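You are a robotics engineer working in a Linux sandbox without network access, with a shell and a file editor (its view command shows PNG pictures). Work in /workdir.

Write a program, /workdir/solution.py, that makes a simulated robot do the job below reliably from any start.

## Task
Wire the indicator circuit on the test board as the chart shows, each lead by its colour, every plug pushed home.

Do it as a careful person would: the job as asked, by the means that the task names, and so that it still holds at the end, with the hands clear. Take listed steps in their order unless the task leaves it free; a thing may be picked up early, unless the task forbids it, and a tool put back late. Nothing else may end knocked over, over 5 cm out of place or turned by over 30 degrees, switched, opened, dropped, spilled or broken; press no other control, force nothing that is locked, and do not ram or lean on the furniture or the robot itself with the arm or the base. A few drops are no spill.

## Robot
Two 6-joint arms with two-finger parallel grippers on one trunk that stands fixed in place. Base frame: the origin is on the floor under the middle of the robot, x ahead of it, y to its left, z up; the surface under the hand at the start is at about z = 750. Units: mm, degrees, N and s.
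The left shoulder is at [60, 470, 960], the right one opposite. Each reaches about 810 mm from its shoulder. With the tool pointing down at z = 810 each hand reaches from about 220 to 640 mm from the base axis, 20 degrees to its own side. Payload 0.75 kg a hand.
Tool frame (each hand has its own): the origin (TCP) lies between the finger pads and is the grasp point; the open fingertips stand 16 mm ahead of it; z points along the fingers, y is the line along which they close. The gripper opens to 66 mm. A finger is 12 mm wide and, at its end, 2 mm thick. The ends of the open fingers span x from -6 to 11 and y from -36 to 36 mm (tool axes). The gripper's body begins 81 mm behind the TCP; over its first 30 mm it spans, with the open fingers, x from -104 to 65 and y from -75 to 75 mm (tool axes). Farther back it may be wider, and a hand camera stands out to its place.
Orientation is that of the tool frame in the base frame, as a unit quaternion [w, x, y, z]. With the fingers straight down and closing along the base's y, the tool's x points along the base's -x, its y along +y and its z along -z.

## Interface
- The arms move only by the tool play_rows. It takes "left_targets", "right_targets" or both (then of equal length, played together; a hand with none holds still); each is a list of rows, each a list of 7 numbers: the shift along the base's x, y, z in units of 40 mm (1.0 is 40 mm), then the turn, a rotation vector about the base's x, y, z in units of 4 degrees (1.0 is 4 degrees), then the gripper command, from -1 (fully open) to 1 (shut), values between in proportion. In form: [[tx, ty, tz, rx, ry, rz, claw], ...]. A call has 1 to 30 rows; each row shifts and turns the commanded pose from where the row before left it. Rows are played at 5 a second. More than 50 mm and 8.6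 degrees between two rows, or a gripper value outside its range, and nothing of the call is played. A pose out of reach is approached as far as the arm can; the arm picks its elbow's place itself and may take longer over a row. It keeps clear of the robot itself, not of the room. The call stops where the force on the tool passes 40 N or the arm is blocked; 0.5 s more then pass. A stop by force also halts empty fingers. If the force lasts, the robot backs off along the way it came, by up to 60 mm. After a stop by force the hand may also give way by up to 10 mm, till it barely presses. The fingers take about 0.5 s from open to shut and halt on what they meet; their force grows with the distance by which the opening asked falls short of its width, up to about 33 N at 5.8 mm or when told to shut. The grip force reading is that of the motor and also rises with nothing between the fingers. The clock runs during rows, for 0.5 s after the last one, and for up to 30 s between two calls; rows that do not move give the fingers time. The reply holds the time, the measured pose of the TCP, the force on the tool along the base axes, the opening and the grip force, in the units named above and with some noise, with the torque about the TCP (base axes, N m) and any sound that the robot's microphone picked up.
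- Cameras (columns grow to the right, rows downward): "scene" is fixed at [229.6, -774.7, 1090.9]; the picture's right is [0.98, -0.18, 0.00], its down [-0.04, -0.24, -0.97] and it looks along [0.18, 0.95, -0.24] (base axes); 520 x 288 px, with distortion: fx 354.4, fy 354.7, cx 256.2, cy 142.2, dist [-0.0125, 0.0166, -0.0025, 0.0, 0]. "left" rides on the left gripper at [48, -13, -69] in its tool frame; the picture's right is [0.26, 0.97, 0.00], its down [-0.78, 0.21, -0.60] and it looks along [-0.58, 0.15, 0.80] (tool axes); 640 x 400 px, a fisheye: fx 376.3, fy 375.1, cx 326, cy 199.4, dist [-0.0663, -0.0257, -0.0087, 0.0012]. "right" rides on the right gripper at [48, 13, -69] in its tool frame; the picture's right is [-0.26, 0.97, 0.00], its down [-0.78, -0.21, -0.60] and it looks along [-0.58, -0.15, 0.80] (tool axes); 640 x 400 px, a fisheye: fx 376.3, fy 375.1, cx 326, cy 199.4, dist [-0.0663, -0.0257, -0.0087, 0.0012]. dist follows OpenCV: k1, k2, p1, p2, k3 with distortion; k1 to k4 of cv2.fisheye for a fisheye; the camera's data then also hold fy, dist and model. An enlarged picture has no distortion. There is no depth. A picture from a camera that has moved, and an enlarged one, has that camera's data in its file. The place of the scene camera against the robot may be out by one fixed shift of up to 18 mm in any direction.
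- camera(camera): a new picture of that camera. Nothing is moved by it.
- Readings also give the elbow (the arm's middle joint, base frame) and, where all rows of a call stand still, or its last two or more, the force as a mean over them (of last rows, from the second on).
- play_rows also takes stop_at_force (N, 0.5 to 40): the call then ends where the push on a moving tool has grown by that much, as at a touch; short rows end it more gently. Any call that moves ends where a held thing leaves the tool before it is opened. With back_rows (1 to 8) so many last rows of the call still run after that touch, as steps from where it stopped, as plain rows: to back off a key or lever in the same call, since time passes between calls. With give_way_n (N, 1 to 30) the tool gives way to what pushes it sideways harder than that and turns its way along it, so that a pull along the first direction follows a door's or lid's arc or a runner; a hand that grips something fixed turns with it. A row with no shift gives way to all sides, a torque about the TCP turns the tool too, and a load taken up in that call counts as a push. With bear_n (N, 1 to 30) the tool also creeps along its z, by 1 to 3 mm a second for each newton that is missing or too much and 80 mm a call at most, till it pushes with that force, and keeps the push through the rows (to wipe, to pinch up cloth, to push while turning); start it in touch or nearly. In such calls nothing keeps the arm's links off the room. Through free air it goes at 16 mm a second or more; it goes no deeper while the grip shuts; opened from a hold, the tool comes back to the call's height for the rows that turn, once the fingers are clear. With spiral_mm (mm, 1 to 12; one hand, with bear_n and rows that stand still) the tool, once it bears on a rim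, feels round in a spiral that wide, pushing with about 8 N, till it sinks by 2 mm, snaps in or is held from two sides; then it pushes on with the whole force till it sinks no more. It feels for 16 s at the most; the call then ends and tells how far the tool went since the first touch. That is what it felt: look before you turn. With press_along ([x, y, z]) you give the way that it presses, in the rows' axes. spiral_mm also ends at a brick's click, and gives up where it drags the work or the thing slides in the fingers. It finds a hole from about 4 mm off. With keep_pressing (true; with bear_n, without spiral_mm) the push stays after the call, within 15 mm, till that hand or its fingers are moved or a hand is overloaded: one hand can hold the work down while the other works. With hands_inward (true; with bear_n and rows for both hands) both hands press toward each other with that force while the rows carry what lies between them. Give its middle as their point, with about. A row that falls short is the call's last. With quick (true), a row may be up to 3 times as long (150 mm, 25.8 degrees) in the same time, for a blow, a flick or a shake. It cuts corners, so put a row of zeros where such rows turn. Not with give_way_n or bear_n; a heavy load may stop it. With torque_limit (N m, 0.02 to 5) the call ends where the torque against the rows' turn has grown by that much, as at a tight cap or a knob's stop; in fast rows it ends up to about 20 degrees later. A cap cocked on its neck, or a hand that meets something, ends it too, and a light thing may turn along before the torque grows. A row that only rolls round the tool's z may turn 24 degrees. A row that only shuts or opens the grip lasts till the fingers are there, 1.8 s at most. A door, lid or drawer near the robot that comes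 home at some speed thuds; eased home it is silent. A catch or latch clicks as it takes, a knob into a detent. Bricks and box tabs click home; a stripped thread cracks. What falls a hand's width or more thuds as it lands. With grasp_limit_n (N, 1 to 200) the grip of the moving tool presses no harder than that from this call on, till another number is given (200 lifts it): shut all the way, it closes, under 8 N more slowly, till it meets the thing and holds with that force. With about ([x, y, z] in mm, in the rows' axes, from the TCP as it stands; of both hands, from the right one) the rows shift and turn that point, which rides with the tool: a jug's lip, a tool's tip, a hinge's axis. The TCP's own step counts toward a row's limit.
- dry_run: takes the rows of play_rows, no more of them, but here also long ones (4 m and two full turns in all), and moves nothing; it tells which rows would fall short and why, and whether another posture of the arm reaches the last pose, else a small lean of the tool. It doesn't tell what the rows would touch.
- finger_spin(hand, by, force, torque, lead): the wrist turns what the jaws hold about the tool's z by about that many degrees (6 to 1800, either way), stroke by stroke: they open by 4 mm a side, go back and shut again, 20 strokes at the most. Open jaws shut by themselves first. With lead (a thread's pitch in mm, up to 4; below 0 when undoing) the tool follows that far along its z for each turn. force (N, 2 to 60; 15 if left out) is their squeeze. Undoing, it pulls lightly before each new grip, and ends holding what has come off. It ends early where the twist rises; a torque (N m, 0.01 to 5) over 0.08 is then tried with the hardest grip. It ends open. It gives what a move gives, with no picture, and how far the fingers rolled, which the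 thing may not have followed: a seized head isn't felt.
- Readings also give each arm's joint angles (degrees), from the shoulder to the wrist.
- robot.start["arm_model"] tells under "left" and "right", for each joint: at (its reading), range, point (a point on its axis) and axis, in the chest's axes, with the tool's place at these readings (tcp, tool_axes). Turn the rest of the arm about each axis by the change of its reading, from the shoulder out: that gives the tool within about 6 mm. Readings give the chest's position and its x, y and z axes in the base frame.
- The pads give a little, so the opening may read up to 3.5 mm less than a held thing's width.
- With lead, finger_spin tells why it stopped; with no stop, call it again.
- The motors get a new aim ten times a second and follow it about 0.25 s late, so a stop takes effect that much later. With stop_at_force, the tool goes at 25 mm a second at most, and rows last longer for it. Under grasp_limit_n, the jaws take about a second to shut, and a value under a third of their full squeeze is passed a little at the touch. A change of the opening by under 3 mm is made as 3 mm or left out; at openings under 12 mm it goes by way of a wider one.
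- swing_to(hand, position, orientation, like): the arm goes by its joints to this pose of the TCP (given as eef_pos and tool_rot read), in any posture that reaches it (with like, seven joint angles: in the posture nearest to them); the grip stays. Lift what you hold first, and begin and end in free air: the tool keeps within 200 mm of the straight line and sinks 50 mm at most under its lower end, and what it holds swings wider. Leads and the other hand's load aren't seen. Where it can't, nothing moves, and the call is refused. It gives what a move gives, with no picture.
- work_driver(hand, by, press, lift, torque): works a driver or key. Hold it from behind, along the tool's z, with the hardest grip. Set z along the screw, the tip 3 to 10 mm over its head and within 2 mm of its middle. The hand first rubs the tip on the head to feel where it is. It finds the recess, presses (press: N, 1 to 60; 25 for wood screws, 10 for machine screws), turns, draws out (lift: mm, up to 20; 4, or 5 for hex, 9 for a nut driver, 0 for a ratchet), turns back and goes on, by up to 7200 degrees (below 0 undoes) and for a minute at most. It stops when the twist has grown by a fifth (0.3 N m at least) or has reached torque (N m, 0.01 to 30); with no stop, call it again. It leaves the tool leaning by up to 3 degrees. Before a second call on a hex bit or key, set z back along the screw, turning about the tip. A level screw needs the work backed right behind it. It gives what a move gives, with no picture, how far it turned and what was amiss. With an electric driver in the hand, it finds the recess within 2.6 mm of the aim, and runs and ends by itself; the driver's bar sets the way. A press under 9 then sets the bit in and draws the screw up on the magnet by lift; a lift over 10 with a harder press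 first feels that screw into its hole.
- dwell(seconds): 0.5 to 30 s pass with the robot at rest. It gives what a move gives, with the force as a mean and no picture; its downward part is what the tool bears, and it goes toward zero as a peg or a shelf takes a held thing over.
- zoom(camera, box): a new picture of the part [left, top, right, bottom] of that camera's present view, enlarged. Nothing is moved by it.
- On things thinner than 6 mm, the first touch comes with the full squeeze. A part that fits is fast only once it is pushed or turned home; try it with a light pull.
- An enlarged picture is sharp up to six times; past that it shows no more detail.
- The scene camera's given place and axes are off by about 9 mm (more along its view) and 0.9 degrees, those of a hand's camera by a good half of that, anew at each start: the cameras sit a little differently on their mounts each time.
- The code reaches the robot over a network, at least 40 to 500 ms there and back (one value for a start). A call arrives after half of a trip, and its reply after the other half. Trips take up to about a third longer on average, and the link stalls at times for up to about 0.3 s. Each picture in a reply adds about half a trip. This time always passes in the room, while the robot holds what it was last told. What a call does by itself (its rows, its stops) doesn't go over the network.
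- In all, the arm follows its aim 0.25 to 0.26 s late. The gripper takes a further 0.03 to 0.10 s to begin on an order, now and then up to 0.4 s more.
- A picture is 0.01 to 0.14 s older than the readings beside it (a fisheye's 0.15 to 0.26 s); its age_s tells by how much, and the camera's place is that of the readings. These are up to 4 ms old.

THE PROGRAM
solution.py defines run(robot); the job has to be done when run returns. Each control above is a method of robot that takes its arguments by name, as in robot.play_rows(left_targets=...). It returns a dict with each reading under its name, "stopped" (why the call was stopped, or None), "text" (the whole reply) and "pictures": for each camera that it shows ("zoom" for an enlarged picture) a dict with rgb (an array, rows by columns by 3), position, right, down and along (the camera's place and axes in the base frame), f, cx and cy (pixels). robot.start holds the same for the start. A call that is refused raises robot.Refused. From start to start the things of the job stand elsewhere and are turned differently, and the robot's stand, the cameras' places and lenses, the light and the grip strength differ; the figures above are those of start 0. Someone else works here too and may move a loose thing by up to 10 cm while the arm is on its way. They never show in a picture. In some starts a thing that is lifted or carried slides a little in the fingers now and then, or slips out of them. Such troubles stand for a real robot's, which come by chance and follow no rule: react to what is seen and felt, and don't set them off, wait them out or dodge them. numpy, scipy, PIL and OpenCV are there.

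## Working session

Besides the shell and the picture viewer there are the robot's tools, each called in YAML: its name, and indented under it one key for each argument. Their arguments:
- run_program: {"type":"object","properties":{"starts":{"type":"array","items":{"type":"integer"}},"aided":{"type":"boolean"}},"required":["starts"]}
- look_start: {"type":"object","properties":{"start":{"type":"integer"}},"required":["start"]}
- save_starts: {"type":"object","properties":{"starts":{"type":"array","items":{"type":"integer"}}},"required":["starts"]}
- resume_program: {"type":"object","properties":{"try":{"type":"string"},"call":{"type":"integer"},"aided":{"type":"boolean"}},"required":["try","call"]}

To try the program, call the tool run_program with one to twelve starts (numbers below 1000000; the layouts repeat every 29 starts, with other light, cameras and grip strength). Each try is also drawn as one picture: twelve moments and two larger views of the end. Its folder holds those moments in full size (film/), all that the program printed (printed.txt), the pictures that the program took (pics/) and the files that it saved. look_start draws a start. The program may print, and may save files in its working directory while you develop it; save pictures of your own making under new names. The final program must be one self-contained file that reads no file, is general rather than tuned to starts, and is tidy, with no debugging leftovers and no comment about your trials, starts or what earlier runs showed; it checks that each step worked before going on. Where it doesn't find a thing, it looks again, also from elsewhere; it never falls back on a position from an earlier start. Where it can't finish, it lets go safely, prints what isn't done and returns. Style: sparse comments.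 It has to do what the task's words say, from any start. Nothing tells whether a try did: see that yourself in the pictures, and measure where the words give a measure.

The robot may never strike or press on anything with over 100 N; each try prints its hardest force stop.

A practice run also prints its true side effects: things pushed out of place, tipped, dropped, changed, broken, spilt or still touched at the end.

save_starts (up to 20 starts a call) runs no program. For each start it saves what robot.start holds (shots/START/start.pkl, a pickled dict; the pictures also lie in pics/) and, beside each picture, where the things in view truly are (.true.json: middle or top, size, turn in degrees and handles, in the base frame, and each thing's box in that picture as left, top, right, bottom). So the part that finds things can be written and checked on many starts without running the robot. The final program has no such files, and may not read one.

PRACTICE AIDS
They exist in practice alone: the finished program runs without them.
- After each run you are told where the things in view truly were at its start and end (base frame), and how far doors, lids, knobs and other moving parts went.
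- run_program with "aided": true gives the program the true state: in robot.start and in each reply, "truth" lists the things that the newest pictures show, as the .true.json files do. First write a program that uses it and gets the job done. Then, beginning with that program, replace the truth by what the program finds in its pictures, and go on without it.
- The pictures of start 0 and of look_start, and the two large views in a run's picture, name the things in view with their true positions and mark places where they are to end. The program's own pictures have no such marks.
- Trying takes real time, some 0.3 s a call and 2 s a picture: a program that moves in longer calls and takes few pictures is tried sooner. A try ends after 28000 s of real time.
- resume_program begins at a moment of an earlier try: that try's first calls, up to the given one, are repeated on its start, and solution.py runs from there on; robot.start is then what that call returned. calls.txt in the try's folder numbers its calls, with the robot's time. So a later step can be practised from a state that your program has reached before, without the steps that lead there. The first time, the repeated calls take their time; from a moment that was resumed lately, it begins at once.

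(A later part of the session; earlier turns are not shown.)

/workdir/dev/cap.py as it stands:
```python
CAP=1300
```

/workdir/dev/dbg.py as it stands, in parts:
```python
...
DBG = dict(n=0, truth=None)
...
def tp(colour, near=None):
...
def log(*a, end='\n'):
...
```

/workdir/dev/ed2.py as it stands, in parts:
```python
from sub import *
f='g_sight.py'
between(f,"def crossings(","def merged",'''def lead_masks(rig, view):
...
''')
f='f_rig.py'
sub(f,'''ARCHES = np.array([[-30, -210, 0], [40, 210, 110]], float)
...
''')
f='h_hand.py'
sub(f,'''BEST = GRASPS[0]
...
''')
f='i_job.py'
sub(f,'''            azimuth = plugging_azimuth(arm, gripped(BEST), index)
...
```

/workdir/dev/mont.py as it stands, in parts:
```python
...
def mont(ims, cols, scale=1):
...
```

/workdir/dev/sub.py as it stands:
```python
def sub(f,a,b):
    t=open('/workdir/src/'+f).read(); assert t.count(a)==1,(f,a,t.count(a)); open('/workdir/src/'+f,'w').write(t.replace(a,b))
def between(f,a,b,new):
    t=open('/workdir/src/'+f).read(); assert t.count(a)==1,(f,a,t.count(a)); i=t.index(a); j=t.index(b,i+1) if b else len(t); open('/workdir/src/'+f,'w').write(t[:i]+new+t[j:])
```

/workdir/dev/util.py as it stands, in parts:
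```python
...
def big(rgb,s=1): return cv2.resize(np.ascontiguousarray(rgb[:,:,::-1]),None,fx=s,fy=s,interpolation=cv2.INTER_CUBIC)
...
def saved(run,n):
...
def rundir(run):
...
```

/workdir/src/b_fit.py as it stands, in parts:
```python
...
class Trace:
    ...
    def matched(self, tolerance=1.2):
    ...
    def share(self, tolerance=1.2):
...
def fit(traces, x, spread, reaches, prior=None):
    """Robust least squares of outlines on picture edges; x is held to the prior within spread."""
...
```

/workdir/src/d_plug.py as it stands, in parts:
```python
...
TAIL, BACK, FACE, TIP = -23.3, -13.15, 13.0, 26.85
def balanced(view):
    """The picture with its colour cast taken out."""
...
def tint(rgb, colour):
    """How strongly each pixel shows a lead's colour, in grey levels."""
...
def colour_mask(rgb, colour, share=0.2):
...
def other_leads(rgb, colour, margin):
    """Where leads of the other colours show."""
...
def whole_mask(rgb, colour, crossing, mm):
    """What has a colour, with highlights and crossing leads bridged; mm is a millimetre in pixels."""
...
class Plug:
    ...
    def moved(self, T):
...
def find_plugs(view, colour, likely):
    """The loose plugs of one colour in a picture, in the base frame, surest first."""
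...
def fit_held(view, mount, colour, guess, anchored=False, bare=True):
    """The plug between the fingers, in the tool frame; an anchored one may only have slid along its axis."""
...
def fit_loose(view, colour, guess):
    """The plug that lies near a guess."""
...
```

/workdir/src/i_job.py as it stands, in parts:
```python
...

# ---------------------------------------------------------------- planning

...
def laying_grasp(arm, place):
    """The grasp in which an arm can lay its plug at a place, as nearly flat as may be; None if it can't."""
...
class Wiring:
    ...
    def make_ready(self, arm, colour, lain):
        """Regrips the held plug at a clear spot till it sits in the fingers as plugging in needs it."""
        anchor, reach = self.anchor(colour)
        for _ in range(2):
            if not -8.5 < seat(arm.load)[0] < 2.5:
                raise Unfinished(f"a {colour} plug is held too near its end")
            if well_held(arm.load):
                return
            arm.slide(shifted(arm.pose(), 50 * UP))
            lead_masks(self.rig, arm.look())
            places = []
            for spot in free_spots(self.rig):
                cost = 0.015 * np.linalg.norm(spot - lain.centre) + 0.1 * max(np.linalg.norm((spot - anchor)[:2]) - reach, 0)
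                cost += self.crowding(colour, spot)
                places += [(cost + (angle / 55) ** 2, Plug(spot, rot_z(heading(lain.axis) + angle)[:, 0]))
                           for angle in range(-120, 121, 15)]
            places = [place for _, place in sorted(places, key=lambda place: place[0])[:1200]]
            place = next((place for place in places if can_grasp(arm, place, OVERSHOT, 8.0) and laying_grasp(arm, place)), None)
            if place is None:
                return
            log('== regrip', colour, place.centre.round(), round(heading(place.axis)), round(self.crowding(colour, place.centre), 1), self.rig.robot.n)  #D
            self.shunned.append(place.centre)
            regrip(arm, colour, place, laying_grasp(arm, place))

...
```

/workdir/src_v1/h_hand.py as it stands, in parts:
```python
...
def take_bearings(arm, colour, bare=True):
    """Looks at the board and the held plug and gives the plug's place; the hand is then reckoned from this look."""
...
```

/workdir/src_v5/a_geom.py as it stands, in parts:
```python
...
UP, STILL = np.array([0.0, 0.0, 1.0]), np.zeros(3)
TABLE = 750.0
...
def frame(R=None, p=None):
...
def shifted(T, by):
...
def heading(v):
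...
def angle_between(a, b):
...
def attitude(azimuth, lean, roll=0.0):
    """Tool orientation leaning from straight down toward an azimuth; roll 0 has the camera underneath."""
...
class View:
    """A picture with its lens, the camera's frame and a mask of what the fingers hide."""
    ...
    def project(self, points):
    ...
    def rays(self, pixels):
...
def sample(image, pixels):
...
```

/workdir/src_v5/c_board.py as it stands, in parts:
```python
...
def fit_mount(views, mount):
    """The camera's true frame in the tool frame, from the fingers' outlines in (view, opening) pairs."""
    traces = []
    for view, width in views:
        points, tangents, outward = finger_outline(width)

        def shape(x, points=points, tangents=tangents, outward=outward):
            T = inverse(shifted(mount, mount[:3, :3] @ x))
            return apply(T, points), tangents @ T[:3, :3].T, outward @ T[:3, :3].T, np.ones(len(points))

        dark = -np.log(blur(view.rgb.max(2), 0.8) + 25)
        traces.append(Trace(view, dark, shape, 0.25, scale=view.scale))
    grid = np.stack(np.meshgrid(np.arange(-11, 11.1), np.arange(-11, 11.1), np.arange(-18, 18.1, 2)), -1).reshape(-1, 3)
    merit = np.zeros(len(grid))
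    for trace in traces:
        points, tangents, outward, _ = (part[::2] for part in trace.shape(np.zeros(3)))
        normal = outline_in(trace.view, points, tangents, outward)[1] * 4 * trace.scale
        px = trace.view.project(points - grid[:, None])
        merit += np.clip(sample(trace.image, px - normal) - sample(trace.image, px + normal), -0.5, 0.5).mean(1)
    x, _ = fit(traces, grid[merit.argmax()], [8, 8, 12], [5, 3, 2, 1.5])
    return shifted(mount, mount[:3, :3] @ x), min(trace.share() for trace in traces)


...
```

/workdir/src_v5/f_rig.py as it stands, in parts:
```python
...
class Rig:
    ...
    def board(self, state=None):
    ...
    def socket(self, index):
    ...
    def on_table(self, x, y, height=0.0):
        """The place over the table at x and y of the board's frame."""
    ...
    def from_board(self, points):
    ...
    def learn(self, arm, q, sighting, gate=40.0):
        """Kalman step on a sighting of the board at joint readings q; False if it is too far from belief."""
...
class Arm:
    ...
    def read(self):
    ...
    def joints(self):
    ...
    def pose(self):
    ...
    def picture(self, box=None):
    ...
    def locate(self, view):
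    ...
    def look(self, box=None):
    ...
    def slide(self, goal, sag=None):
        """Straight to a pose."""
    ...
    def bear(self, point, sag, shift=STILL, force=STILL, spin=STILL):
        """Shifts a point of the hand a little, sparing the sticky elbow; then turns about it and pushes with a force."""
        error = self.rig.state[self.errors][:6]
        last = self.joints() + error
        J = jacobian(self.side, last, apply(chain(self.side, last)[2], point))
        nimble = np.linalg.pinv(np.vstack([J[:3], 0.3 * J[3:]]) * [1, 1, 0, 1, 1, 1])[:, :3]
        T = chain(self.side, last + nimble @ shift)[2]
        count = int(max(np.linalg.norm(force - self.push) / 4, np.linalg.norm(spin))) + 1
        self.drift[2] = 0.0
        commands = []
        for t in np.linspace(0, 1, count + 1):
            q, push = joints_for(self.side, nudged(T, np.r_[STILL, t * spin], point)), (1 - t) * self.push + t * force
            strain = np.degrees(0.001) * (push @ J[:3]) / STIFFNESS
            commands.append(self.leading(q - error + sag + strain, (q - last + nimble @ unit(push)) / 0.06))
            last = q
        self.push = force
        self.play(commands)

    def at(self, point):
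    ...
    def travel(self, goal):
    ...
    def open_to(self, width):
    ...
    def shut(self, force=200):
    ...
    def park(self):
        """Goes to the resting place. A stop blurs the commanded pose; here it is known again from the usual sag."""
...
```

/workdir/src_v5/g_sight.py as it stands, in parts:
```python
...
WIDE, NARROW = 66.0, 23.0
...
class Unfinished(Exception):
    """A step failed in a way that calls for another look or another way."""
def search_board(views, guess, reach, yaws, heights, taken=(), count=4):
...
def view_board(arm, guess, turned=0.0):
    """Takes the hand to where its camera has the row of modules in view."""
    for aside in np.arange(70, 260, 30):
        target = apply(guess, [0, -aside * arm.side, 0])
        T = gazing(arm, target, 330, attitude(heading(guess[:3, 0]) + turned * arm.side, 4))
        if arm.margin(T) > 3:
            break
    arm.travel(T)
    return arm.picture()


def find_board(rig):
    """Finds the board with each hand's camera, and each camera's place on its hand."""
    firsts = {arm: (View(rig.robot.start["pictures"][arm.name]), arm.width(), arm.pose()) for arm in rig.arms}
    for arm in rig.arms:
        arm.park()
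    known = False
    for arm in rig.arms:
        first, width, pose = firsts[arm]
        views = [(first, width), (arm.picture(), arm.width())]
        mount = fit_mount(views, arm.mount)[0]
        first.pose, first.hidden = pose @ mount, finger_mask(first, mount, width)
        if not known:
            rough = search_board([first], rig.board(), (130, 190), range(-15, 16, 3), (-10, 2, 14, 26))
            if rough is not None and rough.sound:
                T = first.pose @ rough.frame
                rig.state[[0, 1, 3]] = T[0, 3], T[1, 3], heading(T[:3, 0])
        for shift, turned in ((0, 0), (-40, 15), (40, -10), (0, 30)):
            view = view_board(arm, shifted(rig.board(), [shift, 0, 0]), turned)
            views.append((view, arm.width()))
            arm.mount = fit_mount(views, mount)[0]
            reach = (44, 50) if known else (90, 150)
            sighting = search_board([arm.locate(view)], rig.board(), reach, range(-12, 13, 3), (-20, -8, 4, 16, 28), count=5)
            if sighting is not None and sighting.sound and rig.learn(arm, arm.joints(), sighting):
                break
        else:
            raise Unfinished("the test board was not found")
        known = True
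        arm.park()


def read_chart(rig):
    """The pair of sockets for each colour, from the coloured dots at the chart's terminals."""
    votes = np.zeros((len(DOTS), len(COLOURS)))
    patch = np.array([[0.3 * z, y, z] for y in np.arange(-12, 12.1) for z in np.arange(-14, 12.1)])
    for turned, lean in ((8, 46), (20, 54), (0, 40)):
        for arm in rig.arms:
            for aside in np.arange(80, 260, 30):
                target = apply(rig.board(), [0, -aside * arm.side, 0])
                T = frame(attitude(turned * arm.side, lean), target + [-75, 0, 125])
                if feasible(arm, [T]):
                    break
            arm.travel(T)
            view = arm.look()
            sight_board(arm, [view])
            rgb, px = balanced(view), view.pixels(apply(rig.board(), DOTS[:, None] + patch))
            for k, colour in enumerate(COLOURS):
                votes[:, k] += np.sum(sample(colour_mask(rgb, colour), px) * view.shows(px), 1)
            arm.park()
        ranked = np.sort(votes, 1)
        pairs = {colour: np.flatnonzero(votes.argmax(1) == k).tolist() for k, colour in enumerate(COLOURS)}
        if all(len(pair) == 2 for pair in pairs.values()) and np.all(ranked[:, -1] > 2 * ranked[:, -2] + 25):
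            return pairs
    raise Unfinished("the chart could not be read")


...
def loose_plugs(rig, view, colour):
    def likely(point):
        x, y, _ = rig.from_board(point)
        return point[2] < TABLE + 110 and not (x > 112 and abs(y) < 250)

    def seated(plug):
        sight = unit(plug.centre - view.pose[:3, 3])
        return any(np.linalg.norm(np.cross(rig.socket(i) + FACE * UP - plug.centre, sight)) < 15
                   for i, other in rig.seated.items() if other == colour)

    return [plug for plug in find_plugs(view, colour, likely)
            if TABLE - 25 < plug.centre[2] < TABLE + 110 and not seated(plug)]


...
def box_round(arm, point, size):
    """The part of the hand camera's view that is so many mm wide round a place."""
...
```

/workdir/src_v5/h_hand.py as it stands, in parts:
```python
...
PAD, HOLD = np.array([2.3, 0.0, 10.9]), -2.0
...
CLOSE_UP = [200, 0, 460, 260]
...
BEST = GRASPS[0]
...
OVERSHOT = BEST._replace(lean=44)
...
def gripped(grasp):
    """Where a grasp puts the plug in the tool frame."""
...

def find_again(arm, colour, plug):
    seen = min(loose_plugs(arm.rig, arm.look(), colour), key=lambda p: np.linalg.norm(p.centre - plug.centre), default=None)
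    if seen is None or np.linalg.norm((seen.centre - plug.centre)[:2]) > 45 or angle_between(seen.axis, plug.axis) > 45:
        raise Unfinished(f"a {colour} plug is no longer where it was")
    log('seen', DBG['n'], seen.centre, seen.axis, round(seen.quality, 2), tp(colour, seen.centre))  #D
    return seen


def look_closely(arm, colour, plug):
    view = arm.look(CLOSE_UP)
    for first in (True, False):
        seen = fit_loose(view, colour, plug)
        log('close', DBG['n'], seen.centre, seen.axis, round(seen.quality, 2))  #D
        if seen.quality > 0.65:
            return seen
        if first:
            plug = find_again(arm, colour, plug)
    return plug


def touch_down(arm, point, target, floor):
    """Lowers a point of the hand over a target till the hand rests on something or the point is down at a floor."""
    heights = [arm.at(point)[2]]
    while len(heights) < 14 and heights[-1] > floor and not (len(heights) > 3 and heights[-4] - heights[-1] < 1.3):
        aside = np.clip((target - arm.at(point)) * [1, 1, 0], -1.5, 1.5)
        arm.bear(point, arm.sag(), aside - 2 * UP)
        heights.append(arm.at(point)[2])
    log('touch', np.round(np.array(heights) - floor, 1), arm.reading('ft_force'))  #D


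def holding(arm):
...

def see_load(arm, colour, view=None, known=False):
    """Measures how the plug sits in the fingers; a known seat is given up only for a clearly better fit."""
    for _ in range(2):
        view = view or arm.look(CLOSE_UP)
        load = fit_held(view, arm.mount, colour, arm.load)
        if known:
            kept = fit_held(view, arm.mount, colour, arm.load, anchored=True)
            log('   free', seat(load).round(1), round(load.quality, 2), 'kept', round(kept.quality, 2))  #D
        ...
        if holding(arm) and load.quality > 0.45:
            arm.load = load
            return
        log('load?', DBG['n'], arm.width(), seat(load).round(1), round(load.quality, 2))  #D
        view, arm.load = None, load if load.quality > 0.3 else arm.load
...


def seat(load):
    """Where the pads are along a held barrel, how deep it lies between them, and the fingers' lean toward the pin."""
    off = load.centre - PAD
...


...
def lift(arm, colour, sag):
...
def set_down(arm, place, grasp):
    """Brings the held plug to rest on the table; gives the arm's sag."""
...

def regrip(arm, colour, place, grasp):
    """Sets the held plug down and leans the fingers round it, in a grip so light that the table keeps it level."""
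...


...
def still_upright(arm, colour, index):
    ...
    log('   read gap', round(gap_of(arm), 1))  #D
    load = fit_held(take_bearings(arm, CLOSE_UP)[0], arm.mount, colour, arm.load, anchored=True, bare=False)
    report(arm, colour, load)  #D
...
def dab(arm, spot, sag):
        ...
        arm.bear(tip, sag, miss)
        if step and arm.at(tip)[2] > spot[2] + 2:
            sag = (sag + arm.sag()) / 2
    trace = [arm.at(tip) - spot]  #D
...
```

View /workdir/view/a.png

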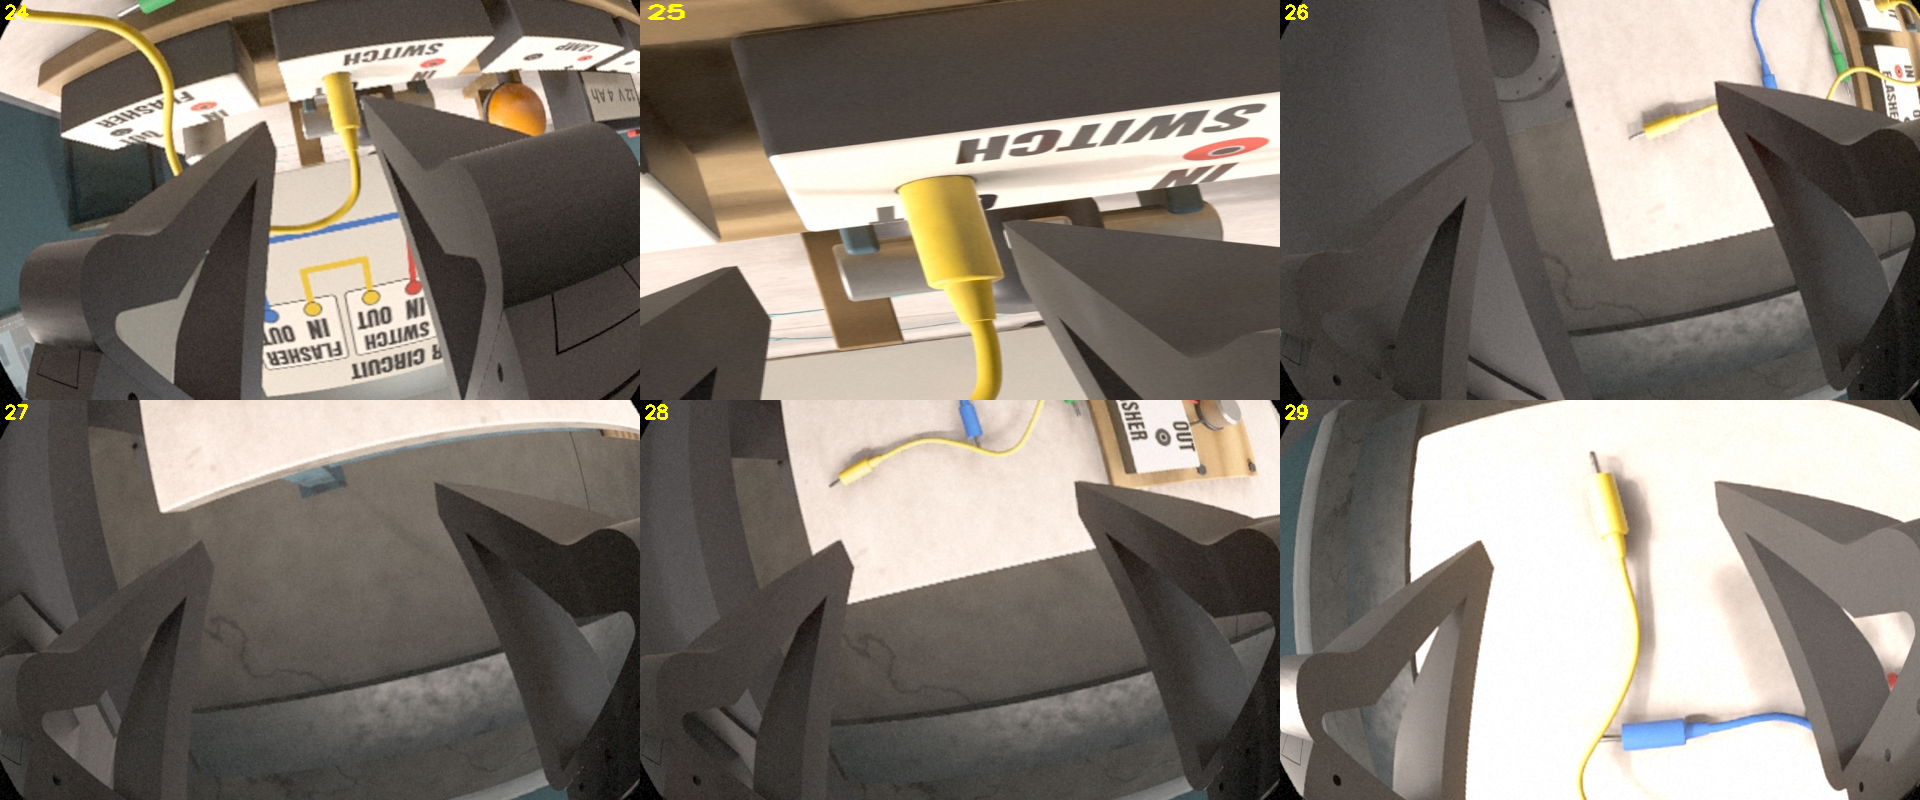

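```bash
cd /workdir/dev; cat > t6.py <<'E'
from util import *
from d_plug import *
import d_plug
v=saved('42/17',29); rgb=balanced(v); col='yellow'
print(v.rgb[100,300:340:2].tolist()); print(rgb[100,300:340:4].round().tolist())
mm=v.focal[0]/max(v.pose[2,3]-TABLE,90)
crossing=other_leads(rgb,col,1+.4*mm); m=whole_mask(rgb,col,crossing,mm)
_f=fit_lying
def fl(*a):
    p=_f(*a); print('  ',p.moved(v.pose).centre,p.moved(v.pose).axis,round(p.quality,2)); return p
d_plug.fit_lying=fl
print([(p.centre,p.quality) for p in find_plugs(v,col,lambda p:True)],mm)
box=(slice(30,200),slice(270,390))
ims=[big(v.rgb[box],4),big(np.uint8(np.clip(np.dstack([tint(rgb,col)]*3)*2,0,255))[box],4),big(np.uint8(np.dstack([m,colour_mask(rgb,col),crossing])*255)[box],4)]
cv2.imwrite('/workdir/view/a.png',mont(ims,3))
E
python3 t6.py; cat evf.py
```

```text
[[255, 255, 238], [253, 249, 225], [255, 247, 225], [254, 242, 220], [246, 237, 213], [255, 255, 232], [255, 255, 240], [255, 255, 250], [254, 254, 251], [254, 255, 244], [255, 255, 226], [254, 253, 189], [253, 250, 154], [255, 255, 125], [255, 248, 91], [252, 217, 54], [235, 183, 35], [200, 149, 28], [185, 135, 30], [188, 143, 59]]
[[231.0, 257.0, 260.0], [231.0, 249.0, 247.0], [227.0, 244.0, 238.0], [232.0, 258.0, 263.0], [231.0, 257.0, 275.0], [231.0, 258.0, 246.0], [231.0, 256.0, 171.0], [232.0, 249.0, 99.0], [213.0, 186.0, 41.0], [168.0, 138.0, 35.0]]
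   [ 297.8  -243.77  754.22] [ 0.98  0.17 -0.01] 0.19
   [ 294.5  -243.7   746.21] [-0.97 -0.25 -0.03] 0.26
[] 2.4016940442127632
# evf.py RUN.. : misses / false finds of find_plugs on saved full views
from util import *
from d_plug import *
from multiprocessing import Pool
def one(job):
    run,n=job; v=saved(run,n); d=v.d
    if v.model!='fisheye' or d['load'] is not None or d['truth'] is None or n<8: return []
    out=[]; tr=true_plugs(d['truth'])
    def likely(p):
        x,y,z=apply(inverse(v.board),p); return p[2]<TABLE+110 and not (x>112 and abs(y)<250)
    for col in COLOURS:
        T=[c for k,c,t in tr if k==col and t>40 and c[2]>740]
        F=[p for p in find_plugs(v,col,likely) if TABLE-25<p.centre[2]<TABLE+110 and not any(np.linalg.norm(p.centre-c)<25 for k,c,t in tr if t<=40)]
        for c in T:
            px=v.pixels(c+np.array([[0,0,0],[22,0,0],[-22,0,0],[0,22,0],[0,-22,0.]]))
            r=np.linalg.norm(c-v.pose[:3,3])
            if v.shows(px,6).all() and r<360:
                f=[p for p in F if np.linalg.norm((p.centre-c)[:2])<22]
                out.append(('hit' if f else 'miss',run,n,col,round(r),round(f[0].quality,2) if f else 0,px[0].round().tolist()))
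        for p in F:
            if not any(np.linalg.norm((p.centre-c)[:2])<30 for c in T): out.append(('false',run,n,col,round(np.linalg.norm(p.centre-v.pose[:3,3])),round(p.quality,2),v.pixels(p.centre).round().tolist()))
    return out
if __name__=='__main__':
    jobs=[(f'{r}/{p.split("start")[1].split("/")[0]}',int(p[-7:-4])) for r in sys.argv[1:] for p in sorted(glob.glob(f'/workdir/runs/{int(r):03d}_start*/v???.pkl'))]
    R=[x for o in Pool().map(one,jobs,8) for x in o]; pickle.dump(R,open('evf.pkl','wb'))
    for col in COLOURS: print(col,{k:sum(r[0]==k and r[3]==col for r in R) for k in ('hit','miss','false')}, 'q<.8:',sum(r[0]=='hit' and r[3]==col and r[5]<.8 for r in R))
    for kind in ('miss','false'):
        ims=[]; S=[r for r in R if r[0]==kind]; S=S[::max(1,-(-len(S)//36))]
        for r in S:
            im=big(saved(r[1],r[2]).rgb); h=int(np.clip(376*32/r[4],30,110)); im=cv2.copyMakeBorder(im,120,120,120,120,0); u,w=int(r[6][0])+120,int(r[6][1])+120
            im=cv2.resize(im[w-h:w+h,u-h:u+h],(130,130)); cv2.putText(im,f'{r[1]} {r[2]} {r[3][0]}{r[5] or ""}',(2,11),0,.38,(255,0,255),1); ims.append(im)
        if ims: cv2.imwrite(f'/workdir/view/{kind}.png',mont(ims,12))
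```

View /workdir/view/a.png

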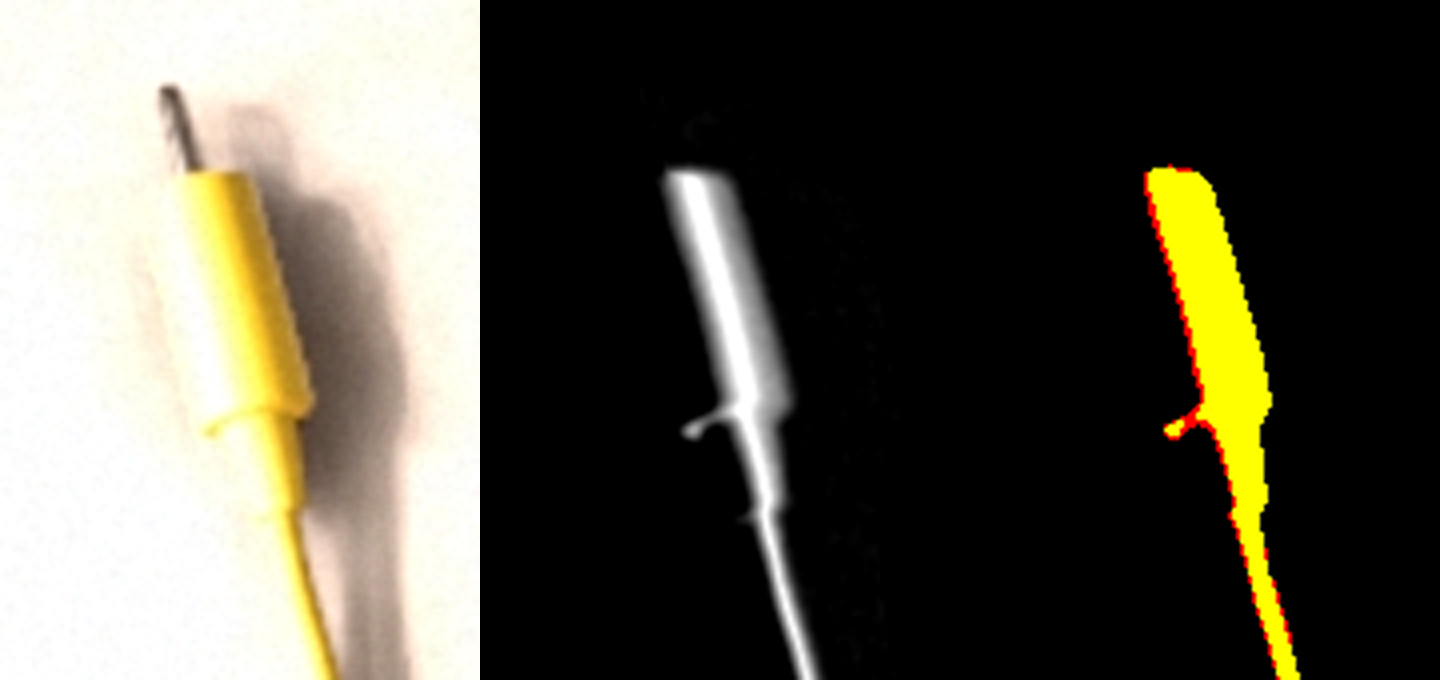

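```bash
cd /workdir/dev; cat > t7.py <<'E'
from util import *
from d_plug import *
for run in ('42/17','42/6'):
  c=0
  for n in range(14,120):
    a,b=saved(run,n),saved(run,n+1)
    if a.model=='fisheye' and b.model!='fisheye' and np.abs(a.d['read']-b.d['read']).max()<0.3:
        h,w=b.rgb.shape[:2]; g=np.stack(np.meshgrid(np.arange(10,w,12),np.arange(10,h,12)),-1).astype(float)
        px=a.project(b.rays(g)@(a.pose[:3,:3].T@np.eye(3)@a.pose[:3,:3]).T)
        A=sample(a.rgb.astype(np.float32),px).mean(-1); B=sample(b.rgb.astype(np.float32),g).mean(-1); ok=(A>60)&(A<220)
        print(run,n,round(float(np.median(B[ok]/A[ok])),2),a.rgb.mean().round(),b.rgb.mean().round(),end=' | '); c+=1
        if c==8: break
  print()
E
python3 t7.py; awk '/^== yellow \[ 374/,/^== yellow \[410/' ../runs/042_start17/log.txt | cut -c1-150 | tail -n +9 | head -40; awk '/^== blue \[467/,/again/' ../runs/042_start19/log.txt | cut -c1-150 | head -60
```

```text
42/17 18 0.93 78.0 82.0 | 42/17 20 0.67 109.0 109.0 | 42/17 22 0.96 90.0 93.0 | 42/17 24 0.92 88.0 100.0 | 42/17 47 0.95 84.0 80.0 | 42/17 49 0.78 92.0 80.0 | 42/17 51 0.77 106.0 98.0 | 42/17 56 1.15 122.0 128.0 | 
42/6 20 0.81 63.0 44.0 | 42/6 22 0.92 73.0 84.0 | 42/6 24 0.84 67.0 63.0 | 42/6 26 0.87 52.0 37.0 | 42/6 28 0.87 64.0 60.0 | 42/6 38 0.86 93.0 69.0 | 42/6 40 0.74 111.0 86.0 | 42/6 42 1.1 75.0 62.0 | 
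down [ 0.31 -1.13  1.84]
held 171 10.6 [-0.8 -1.7 34.7] 0.78 676
173 c680 tip [-64.8  -3.6  23.7] mid [-65.8  -3.8] load [ 2.3  0.1 12.3] 54.8 0.85 376/439 ([458, -164, 841], 4)
   free [-1.  -1.5 36.5] 0.79 kept 0.78
175 c683 tip [-0.3  0.7 12.2] mid [-0.3  0.4] load [ 2.3 -0.1 12.4] 54.8 0.78 185/228 ([523, -160, 830], 2)
   dab [-0.3 -0.1  3.2] [-0.4 -0.4 -0.7] [-1.4 -0.2 -3.3] [-2.  -0.3 -6.6]
   press [0. 0.] 14 gap 6.5 [-2.  -0.5] [0.1 0.4 0.1] [4.5, 1.2, 14.6] 
   press [0. 0.] 14 gap 6.1 [-2.  -0.4] [ 0.2  0.3 -0.1] [5.6, 3.2, 18.2] 
   press [2. 0.] 15 gap 0.5 [-2.5 -0.5] [-0.2  2.9 -0.1] [-0.2, 0.8, 12.4] 
   press [2. 0.] 14 gap 0.3 [-2.  -0.4] [-0.1  2.4  0.1] [1.6, 1.7, 19.0] 
   read gap 0.3
177 c694 tip [ -2.4   0.2 -11.8] mid [-1.3 -0.2] load [ 0.9  0.1 11.4] 54.8 0.33 210/272 ([522, -160, 804], 2)
!! again 695
179 c707 tip [-1.8  7.1 59.7] mid [1.7 7.8] load [ 1.8  0.1 13.2] 62.5 0.64 None ([525, -153, 878], 7)
   free [-0.7 -3.  31. ] 0.72 kept 0.83
181 c710 tip [ 5.  -5.  16.9] mid [ 4.6 -4.9] load [ 1.8 -0.  13.2] 62.5 0.83 113/137 ([528, -165, 834], 2)
   free [-0.7 -2.7 27.8] 0.78 kept 0.8
183 c713 tip [-0.2 -1.   7.7] mid [-0.4 -1. ] load [ 1.8  0.  13.2] 62.4 0.8 181/229 ([523, -161, 825], 1)
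   dab [-0.6  1.5  2.7] [-0.3  0.4 -1.8] [-1.1  0.2 -4.1]
   press [0. 0.] 10 gap 7.1 [-1.2 -0.1] [ 0.7  0.5 -0.4] [-2.9, -4.5, 13.7] 
   press [0. 0.] 14 gap 6.1 [-1.1  0. ] [ 0.8  0.5 -0.3] [6.9, 5.0, 15.5] 
   press [0. 0.] 14 gap 5.9 [-1.1 -0. ] [ 0.8  0.5 -0.2] [-0.5, -2.7, 17.7] 
   press [2. 0.] 15 gap 3.6 [-1.7 -0. ] [ 0.7  2.8 -0.4] [0.2, -0.8, 10.9] 
   press [2. 0.] 14 gap -0.1 [-2.3 -0. ] [ 0.7  2.9 -0.4] [3.3, 0.8, 14.8] 
   press [2. 0.] 14 gap -0.4 [-1.9  0. ] [ 0.5  2.3 -0.3] [1.9, 0.0, 17.6] 
   read gap -0.4
185 c727 tip [ -2.3  -0.2 -13.6] mid [-1.2 -0.4] load [ 1.1 -0.  12.9] 62.4 0.54 188/284 ([522, -160, 804], 2)
stands 187 yellow [-0.2  0.9  0.4] 0.72 (array([ 523., -160.,  804.]), 1)
plugs yellow [([410.0, -5.0, 751.0], 113, 1.0)] ['y<g']
== yellow [410.  -5. 751.] 113 6 right 0.7 749
== blue [467. 265. 756.] 86 2 left 7.4 34
!! route left 23 [385. 403. 959.] [464. 227. 824.] 34
seen 15 [467.44 266.18 761.06] [ 0.08  1.   -0.05] 0.88 (array([473., 268., 756.]), 90)
close 16 [467.5  266.12 759.9 ] [ 0.08  1.   -0.02] 0.88
close 17 [467.71 266.07 759.64] [ 0.08  1.   -0.01] 0.88
close 18 [467.67 266.64 757.81] [0.08 1.   0.01] 1.0
grasp Grasp(cost=0.0, lean=38, skew=0)
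touch [12.7 11.8 10.5  8.8  5.9  5.6  5.7  5.6] [-5.0, 0.9, 11.3]
down [-0.24  0.58  1.58]
held 19 11.1 [-1.5 -2.9 36.1] 0.92 59
21 c63 tip [-73.3   8.6  15.8] mid [-73.    8.7] load [ 1.9  0.2 14. ] 55.2 0.75 517/624 ([450, 59, 833], 2)
   free [-1.5 -2.  36.7] 0.83 kept 0.83
23 c66 tip [-3.8 -3.1  9. ] mid [-3.8 -2.8] load [ 1.9  0.2 14.1] 55.0 0.83 276/354 ([519, 47, 827], 2)
   free [-1.5 -2.  36.9] 0.89 kept 0.85
25 c69 tip [-0.3 -0.2  9. ] mid [-0.1 -0.1] load [ 1.9  0.2 14.1] 55.0 0.85 267/334 ([522, 50, 827], 1)
   dab [1.5 2.5 2.8] [1.6 2.9 0.1] [1.6 2.9 0.1]
   read gap 14.0
27 c77 tip [1.7 2.9 0.2] mid [1.6 3. ] load [ 1.9  0.1 14.1] 55.0 0.86 277/339 ([524, 53, 818], 2)
   farther 0.5
   dab [3.4 5.4 2.5] [ 2.9  2.9 -0. ] [ 2.9  2.9 -0.2]
   dab [2.1 3.  3.4] [1.8 1.4 0. ] [ 1.8  1.5 -0. ]
   dab [1.9 4.3 0.8] [2.5 3.8 0.2] [2.5 3.8 0.1]
   dab [0.7 2.6 1.1] [ 1.4  1.8 -0. ] [ 1.4  1.9 -0. ]
   read gap 13.8
29 c103 tip [1.5 3.1 0.3] mid [0.7 3.5] load [ 1.7  0.1 14.3] 55.0 0.82 270/339 ([523, 54, 818], 4)
   dab [2.4 3.8 2.1] [3.2 3.6 0.4] [3.1 3.6 0.3]
   dab [0.7 2.3 1.9] [1.4 1.6 0.4] [1.4 1.5 0.3]
   dab [2.9 5.5 1.9] [3.1 4.6 0.2] [3.  4.6 0. ]
!! again 121
```

```bash
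cd /workdir/dev; cat > t8.py <<'E'
from util import *
import re,collections
rows=[]; cnt=collections.Counter()
for f in sorted(glob.glob(f'/workdir/runs/{int(sys.argv[1]):03d}_*/log.txt')):
    k=0
    for l in open(f):
        m=re.match(r'== (red|green|blue|yellow) .* (\d) (left|right) ',l)
        if m: arm=m[3]; idx=int(m[2])
        if l.startswith('   dab'):
            v=[np.array(x.split(),float) for x in re.findall(r'\[(.*?)\]',l)]
            side=1 if arm=='right' else -1; y=[192,144,80,32,-32,-80,-144,-192][idx]-30
            r=np.array([463,y+470*side]); r=r/np.linalg.norm(r); t=np.array([-r[1],r[0]])*side
            rows.append((k,v[0][:2]@r,v[0][:2]@t,v[0][2],v[1][:2]@r,v[1][:2]@t)); k+=1
            if v[-1][2]<-4: cnt[k]+=1; k=0
        if l.startswith('!! again') and k: cnt['fail']+=1; k=0
R=np.array(rows); print(sorted(cnt.items(),key=str))
for name,r in (('first',R[R[:,0]==0]),('later',R[R[:,0]>0])):
    print(name,len(r),'hover rad,tan,z | contact rad,tan: mean',r[:,1:].mean(0),'std',r[:,1:].std(0),'p95',np.percentile(abs(r[:,1:]),95,axis=0))
E
python3 t8.py 42; cat > t9.py <<'E'
from util import *
from e_kin import *
from a_geom import *
c=pickle.load(open('/workdir/runs/042_start19/ctx.pkl','rb'))
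import re
calls=open('/workdir/runs/042_start19/calls.txt').read().split('\n'); print(calls[64:70])
E
python3 t9.py; ls ../runs/042_start19 | grep -v '^v[0-9]'
```

```text
[('fail', 5), (1, 83), (2, 5), (3, 2), (4, 2), (5, 3), (8, 1)]
first 101 hover rad,tan,z | contact rad,tan: mean [-0.04 -0.62  3.24 -0.1  -0.41] std [0.61 0.94 0.96 0.46 0.81] p95 [1.41 2.41 4.5  0.96 2.18]
later 69 hover rad,tan,z | contact rad,tan: mean [-0.54 -1.38  1.93  0.24 -1.05] std [0.85 2.1  1.48 0.75 2.03] p95 [1.94 4.44 4.84 1.76 4.64]
['65 159.0 s camera', '66 159.4 s zoom', '67 161.2 s play_rows', '68 161.4 s camera', '69 161.9 s zoom', '70 163.9 s play_rows']
cal.pkl
calls.txt
ctx.pkl
film
film.png
log.txt
pics
printed.txt
solution.py
```

```bash
cd /workdir/dev; cat > ed4.py <<'E'
from sub import *
f='c_board.py'
sub(f,'''    """The camera's true frame in the tool frame, from the fingers' outlines in (view, opening) pairs."""''',
'''    """The camera's true frame in the tool frame, from the fingers' outlines in (view, opening) pairs,
    and for each view the share of each finger's outline that fits."""''')
sub(f,"min(trace.share() for trace in traces)","np.array([trace.matched().reshape(2, -1).mean(1) for trace in traces])")
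f='g_sight.py'
between(f,'def find_board(rig):','def read_chart(rig):','''def find_mount(arm):
    """Finds the camera's true place on the hand from the fingers, which show best against the table."""
    views = []
    for x, y, azimuth in ((-180, 80, 0), (-160, 20, 70), (-160, 140, 40), (-190, 0, 0)):
        arm.travel(frame(attitude(azimuth * arm.side, 0), arm.rig.on_table(x, -y * arm.side, 100)))
        for width in (40, WIDE):
            arm.open_to(width)
            views.append((arm.picture(), arm.width()))
        mount, shares = fit_mount(views, arm.mount)
        log('mount', arm.name, (mount[:3, 3] - arm.mount[:3, 3]).round(1), shares.round(2).tolist())  #D
        if len(views) > 2 and shares.reshape(-1, 4).max(0).min() > 0.6:
            break
    arm.mount = mount


def find_board(rig):
    """Finds the board roughly in the first pictures, then well with each hand's camera."""
    for arm in rig.arms:
        first = arm.locate(View(rig.robot.start["pictures"][arm.name]))
        rough = search_board([first], rig.board(), (130, 190), range(-15, 16, 3), (-20, -8, 4, 16, 28))
        log('rough', arm.name, rough and (rough.sound, (first.pose @ rough.frame)[:3, 3].round()))  #D
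        if rough is not None and rough.sound:
            T = first.pose @ rough.frame
            rig.state[[0, 1, 3]] = T[0, 3], T[1, 3], heading(T[:3, 0])
            break
    for arm in rig.arms:
        arm.park()
    for arm, reach in zip(rig.arms, ((90, 150), (44, 50))):
        find_mount(arm)
        for shift, turned in ((0, 0), (-40, 15), (40, -10), (0, 30)):
            view = view_board(arm, shifted(rig.board(), [shift, 0, 0]), turned)
            sighting = search_board([view], rig.board(), reach, range(-12, 13, 3), (-20, -8, 4, 16, 28), count=5)
            if sighting is not None and sighting.sound and rig.learn(arm, arm.joints(), sighting):
                break
        else:
            raise Unfinished("the test board was not found")
        arm.park()


''')
sub(f,'''    arm.travel(T)
    return arm.picture()
''','''    arm.travel(T)
    return arm.look()
''')
sub(f,'''    return [plug for plug in find_plugs(view, colour, likely)
            if TABLE - 25 < plug.centre[2] < TABLE + 110 and not seated(plug)]
''','''    return [plug for plug in find_plugs(view, colour, likely) if TABLE - 25 < plug.centre[2] < TABLE + 110
            and not seated(plug) and (plug.quality > 0.75 or rig.from_board(plug.centre)[0] < 35)]
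''')
f='f_rig.py'
sub(f,'''"""Shifts a point of the hand a little, sparing the sticky elbow; then turns about it and pushes with a force."""''',
'''"""Shifts a point of the hand a little, sparing the sticky waist and elbow; then turns and pushes there."""''')
sub(f,"* [1, 1, 0, 1, 1, 1])[:, :3]","* [0, 1, 0, 1, 1, 1])[:, :3]")
sub(f,"        self.drift[2] = 0.0\n","        self.drift[[0, 2]] = 0.0\n        sag = sag * [0, 1, 1, 1, 1, 1]\n")
f='h_hand.py'
sub(f,'''        if step and arm.at(tip)[2] > spot[2] + 2:
''','''        if step:
''')
between(f,'def find_again(arm, colour, plug):','def touch_down(','''def find_again(arm, colour, plug):
    """The plug that lies about where one was seen before; an enlarged picture has less glare."""
    for box in (None, box_round(arm, plug.centre, 110)):
        for seen in sorted(loose_plugs(arm.rig, arm.look(box), colour), key=lambda p: np.linalg.norm(p.centre - plug.centre)):
            if np.linalg.norm((seen.centre - plug.centre)[:2]) < 45 and angle_between(seen.axis, plug.axis) < 45:
                log('seen', DBG['n'], seen.centre, seen.axis, round(seen.quality, 2), tp(colour, seen.centre))  #D
                return seen
    raise Unfinished(f"a {colour} plug is no longer where it was")


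def look_closely(arm, colour, plug):
    view = arm.look(CLOSE_UP)
    for first in (True, False):
        seen = fit_loose(view, colour, plug)
        log('close', DBG['n'], seen.centre, seen.axis, round(seen.quality, 2))  #D
        if seen.quality > 0.65:
            return seen
        if first:
            plug = find_again(arm, colour, plug)
    return plug


''')
between(f,'def regrip(arm, colour, place, grasp):','# -----------------','''def regrip(arm, colour, place, grasp, release):
    """Sets the held plug down and leans the fingers round it, in a grip so light that the table keeps it level.
    A moment's release lets it drop quite flat, but its lead may pull it away then."""
    sag = set_down(arm, place, grasp)
    pivot, last = arm.at(PAD) - UP, BEST.lean if release or seat(arm.load)[2] > 44 else OVERSHOT.lean
    arm.shut(2.5)
    for lean in np.linspace(grasp.lean, last, int(abs(last - grasp.lean) / 20) + 2)[1:]:
        R = attitude(heading(place.axis), lean, 180)
        arm.slide(frame(R, pivot - R @ PAD), sag)
        log('   lean', round(lean), (arm.at(PAD) - pivot).round(1))  #D
    if release:
        arm.open_to(16)
    touch_down(arm, PAD, arm.at(PAD), place.centre[2] - 4)
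    arm.shut()
    arm.load = gripped(BEST)
    lift(arm, colour, sag)


''')
f='i_job.py'
sub(f,"        for _ in range(2):\n            if not -8.5","        for release in (False, True, True):\n            if not -8.5")
sub(f,"regrip(arm, colour, place, laying_grasp(arm, place))","regrip(arm, colour, place, laying_grasp(arm, place), release)")
E
python3 ed4.py; cat > t10.py <<'E'
from util import *
from g_sight import *
v=saved('42/17',177); ld=Plug(*v.d['load'])
p=fit_held(v,v.d['mount'],'yellow',ld,True,False); print(p.quality,p.centre,ld.centre)
p=fit_held(v,v.d['mount'],'yellow',ld,False,False); print(p.quality,p.centre,p.axis,ld.axis)
# find_plugs on enlarged views
import re
for run in ('42/17','42/6'):
  for l in open(rundir(run)+'/log.txt'):
    m=re.match(r'== (red|green|blue|yellow)',l)
    if m: col=m[1]; first=True
    m=re.match(r'close (\d+) \[(.*?)\]',l)
    if m and first:
        first=False; v=saved(run,int(m[1])); c=np.array(m[2].split(),float)
        print(col,m[1],[((p.centre-c).round(1).tolist(),round(float(p.quality),2)) for p in find_plugs(v,col,lambda p:True)])
E
python3 t10.py; python3 ov.py 42/17 175 177 181
```

```text
0.41191145541977753 [ 0.94 -0.02 11.37] [ 2.33 -0.05 12.35]
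0.7684376322280216 [ 1.62  0.14 13.85] [0.78 0.   0.63] [ 0.82 -0.    0.58]
yellow 14 [([-0.0, -0.1, 0.2], 0.85)]
green 61 [([-0.3, 0.8, 1.9], 0.88)]
red 68 [([-0.5, 0.8, 2.4], 0.88)]
red 84 [([-0.0, 0.2, -0.3], 1.0)]
green 99 [([-0.3, 0.6, 1.9], 0.88)]
green 113 [([0.1, -0.1, 0.7], 0.81)]
blue 128 [([-0.0, -0.0, 0.2], 0.96)]
blue 135 [([-0.0, 0.2, 0.6], 0.88)]
blue 149 [([-1.4, 0.5, -0.4], 0.75)]
yellow 168 [([-0.1, 0.2, 0.5], 0.88)]
yellow 195 [([0.2, -0.2, 0.8], 0.99)]
green 16 [([-0.3, 0.5, 2.2], 0.88)]
green 32 [([-0.2, 0.3, -1.9], 0.98)]
yellow 47 [([-0.1, -0.1, -0.2], 0.99)]
yellow 63 [([0.0, 0.0, -0.2], 0.93)]
blue 76 [([-0.1, 0.3, 1.3], 0.88)]
blue 88 [([-0.1, 0.2, 0.8], 0.84)]
blue 96 [([1.6, 0.5, -3.7], 0.71)]
blue 140 [([0.6, -0.9, 1.7], 0.84)]
blue 154 [([-0.0, -0.0, 0.0], 0.79)]
red 171 [([-0.4, -0.1, 1.8], 0.85)]
red 185 [([0.1, 0.1, 0.5], 0.87)]
```

View /workdir/view/a.png

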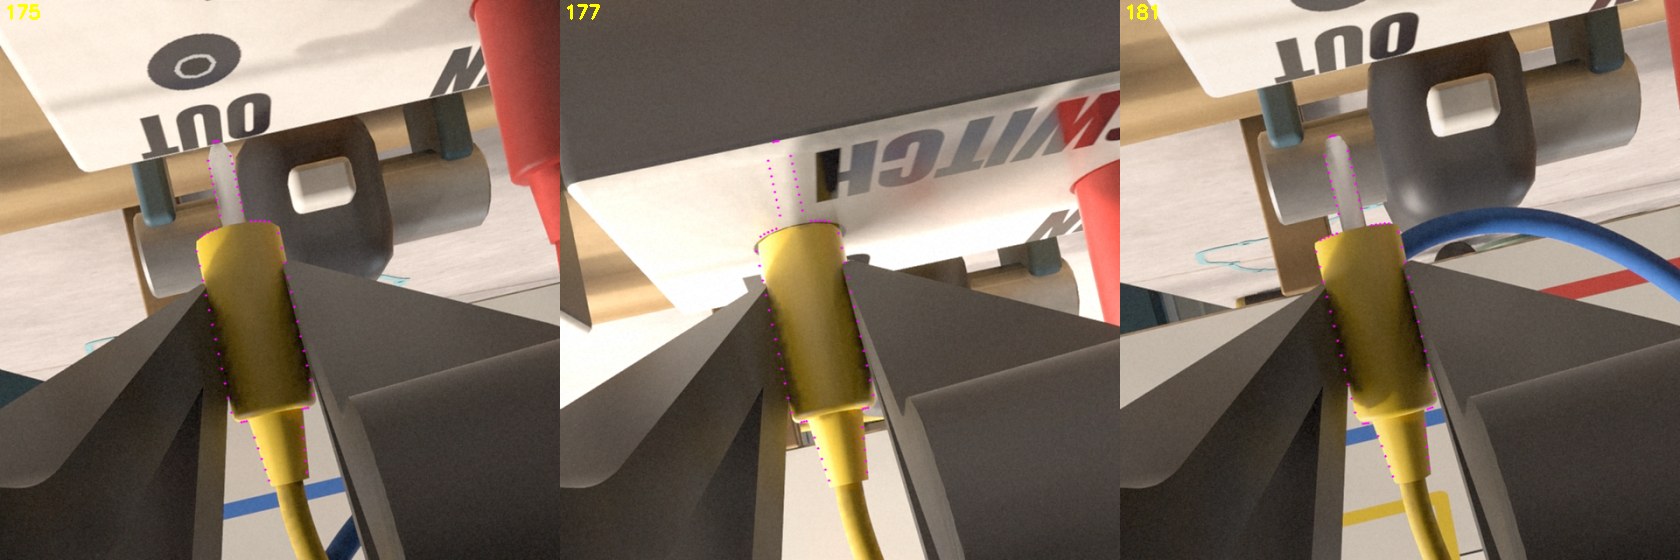

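```bash
cd /workdir/dev; cat > ed5.py <<'E'
from sub import *
f='h_hand.py'
between(f,'def see_load(','def seat(','''def refit(arm, colour, view, bare=True):
    """The held plug in a new picture; its known seat is given up only for a clearly better fit."""
    kept, free = (fit_held(view, arm.mount, colour, arm.load, anchored, bare) for anchored in (True, False))
    log('   free', seat(free).round(1), round(free.quality, 2), 'kept', seat(kept).round(1), round(kept.quality, 2))  #D
    return kept if kept.quality > free.quality - (0.15 if bare else 0.25) else free


def see_load(arm, colour, view=None, known=False):
    """Measures how the plug sits in the fingers."""
    for _ in range(2):
        view = view or arm.look(CLOSE_UP)
        load = refit(arm, colour, view) if known else fit_held(view, arm.mount, colour, arm.load)
        if holding(arm) and load.quality > 0.45:
            arm.load = load
            return
        log('load?', DBG['n'], arm.width(), seat(load).round(1), round(load.quality, 2))  #D
        view, arm.load = None, load if load.quality > 0.3 else arm.load
    raise Unfinished(f"a {colour} plug is not properly in the fingers")


''')
sub(f,"load = fit_held(take_bearings(arm, CLOSE_UP)[0], arm.mount, colour, arm.load, anchored=True, bare=False)","load = refit(arm, colour, take_bearings(arm, CLOSE_UP)[0], bare=False)")
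sub(f,'''    arm.load = load
    return np.linalg.norm((arm.at(load.at(TIP)) - arm.rig.socket(index))[:2]) < 7
''','''    arm.load, plug = load, load.moved(arm.pose())
    return np.linalg.norm((plug.at(TIP) - arm.rig.socket(index))[:2]) < 7 and angle_between(plug.axis, -UP) < 14
''')
E
python3 ed5.py; cd ..; python3 dev/build.py dev/cap.py
```

```text
(no output)
```

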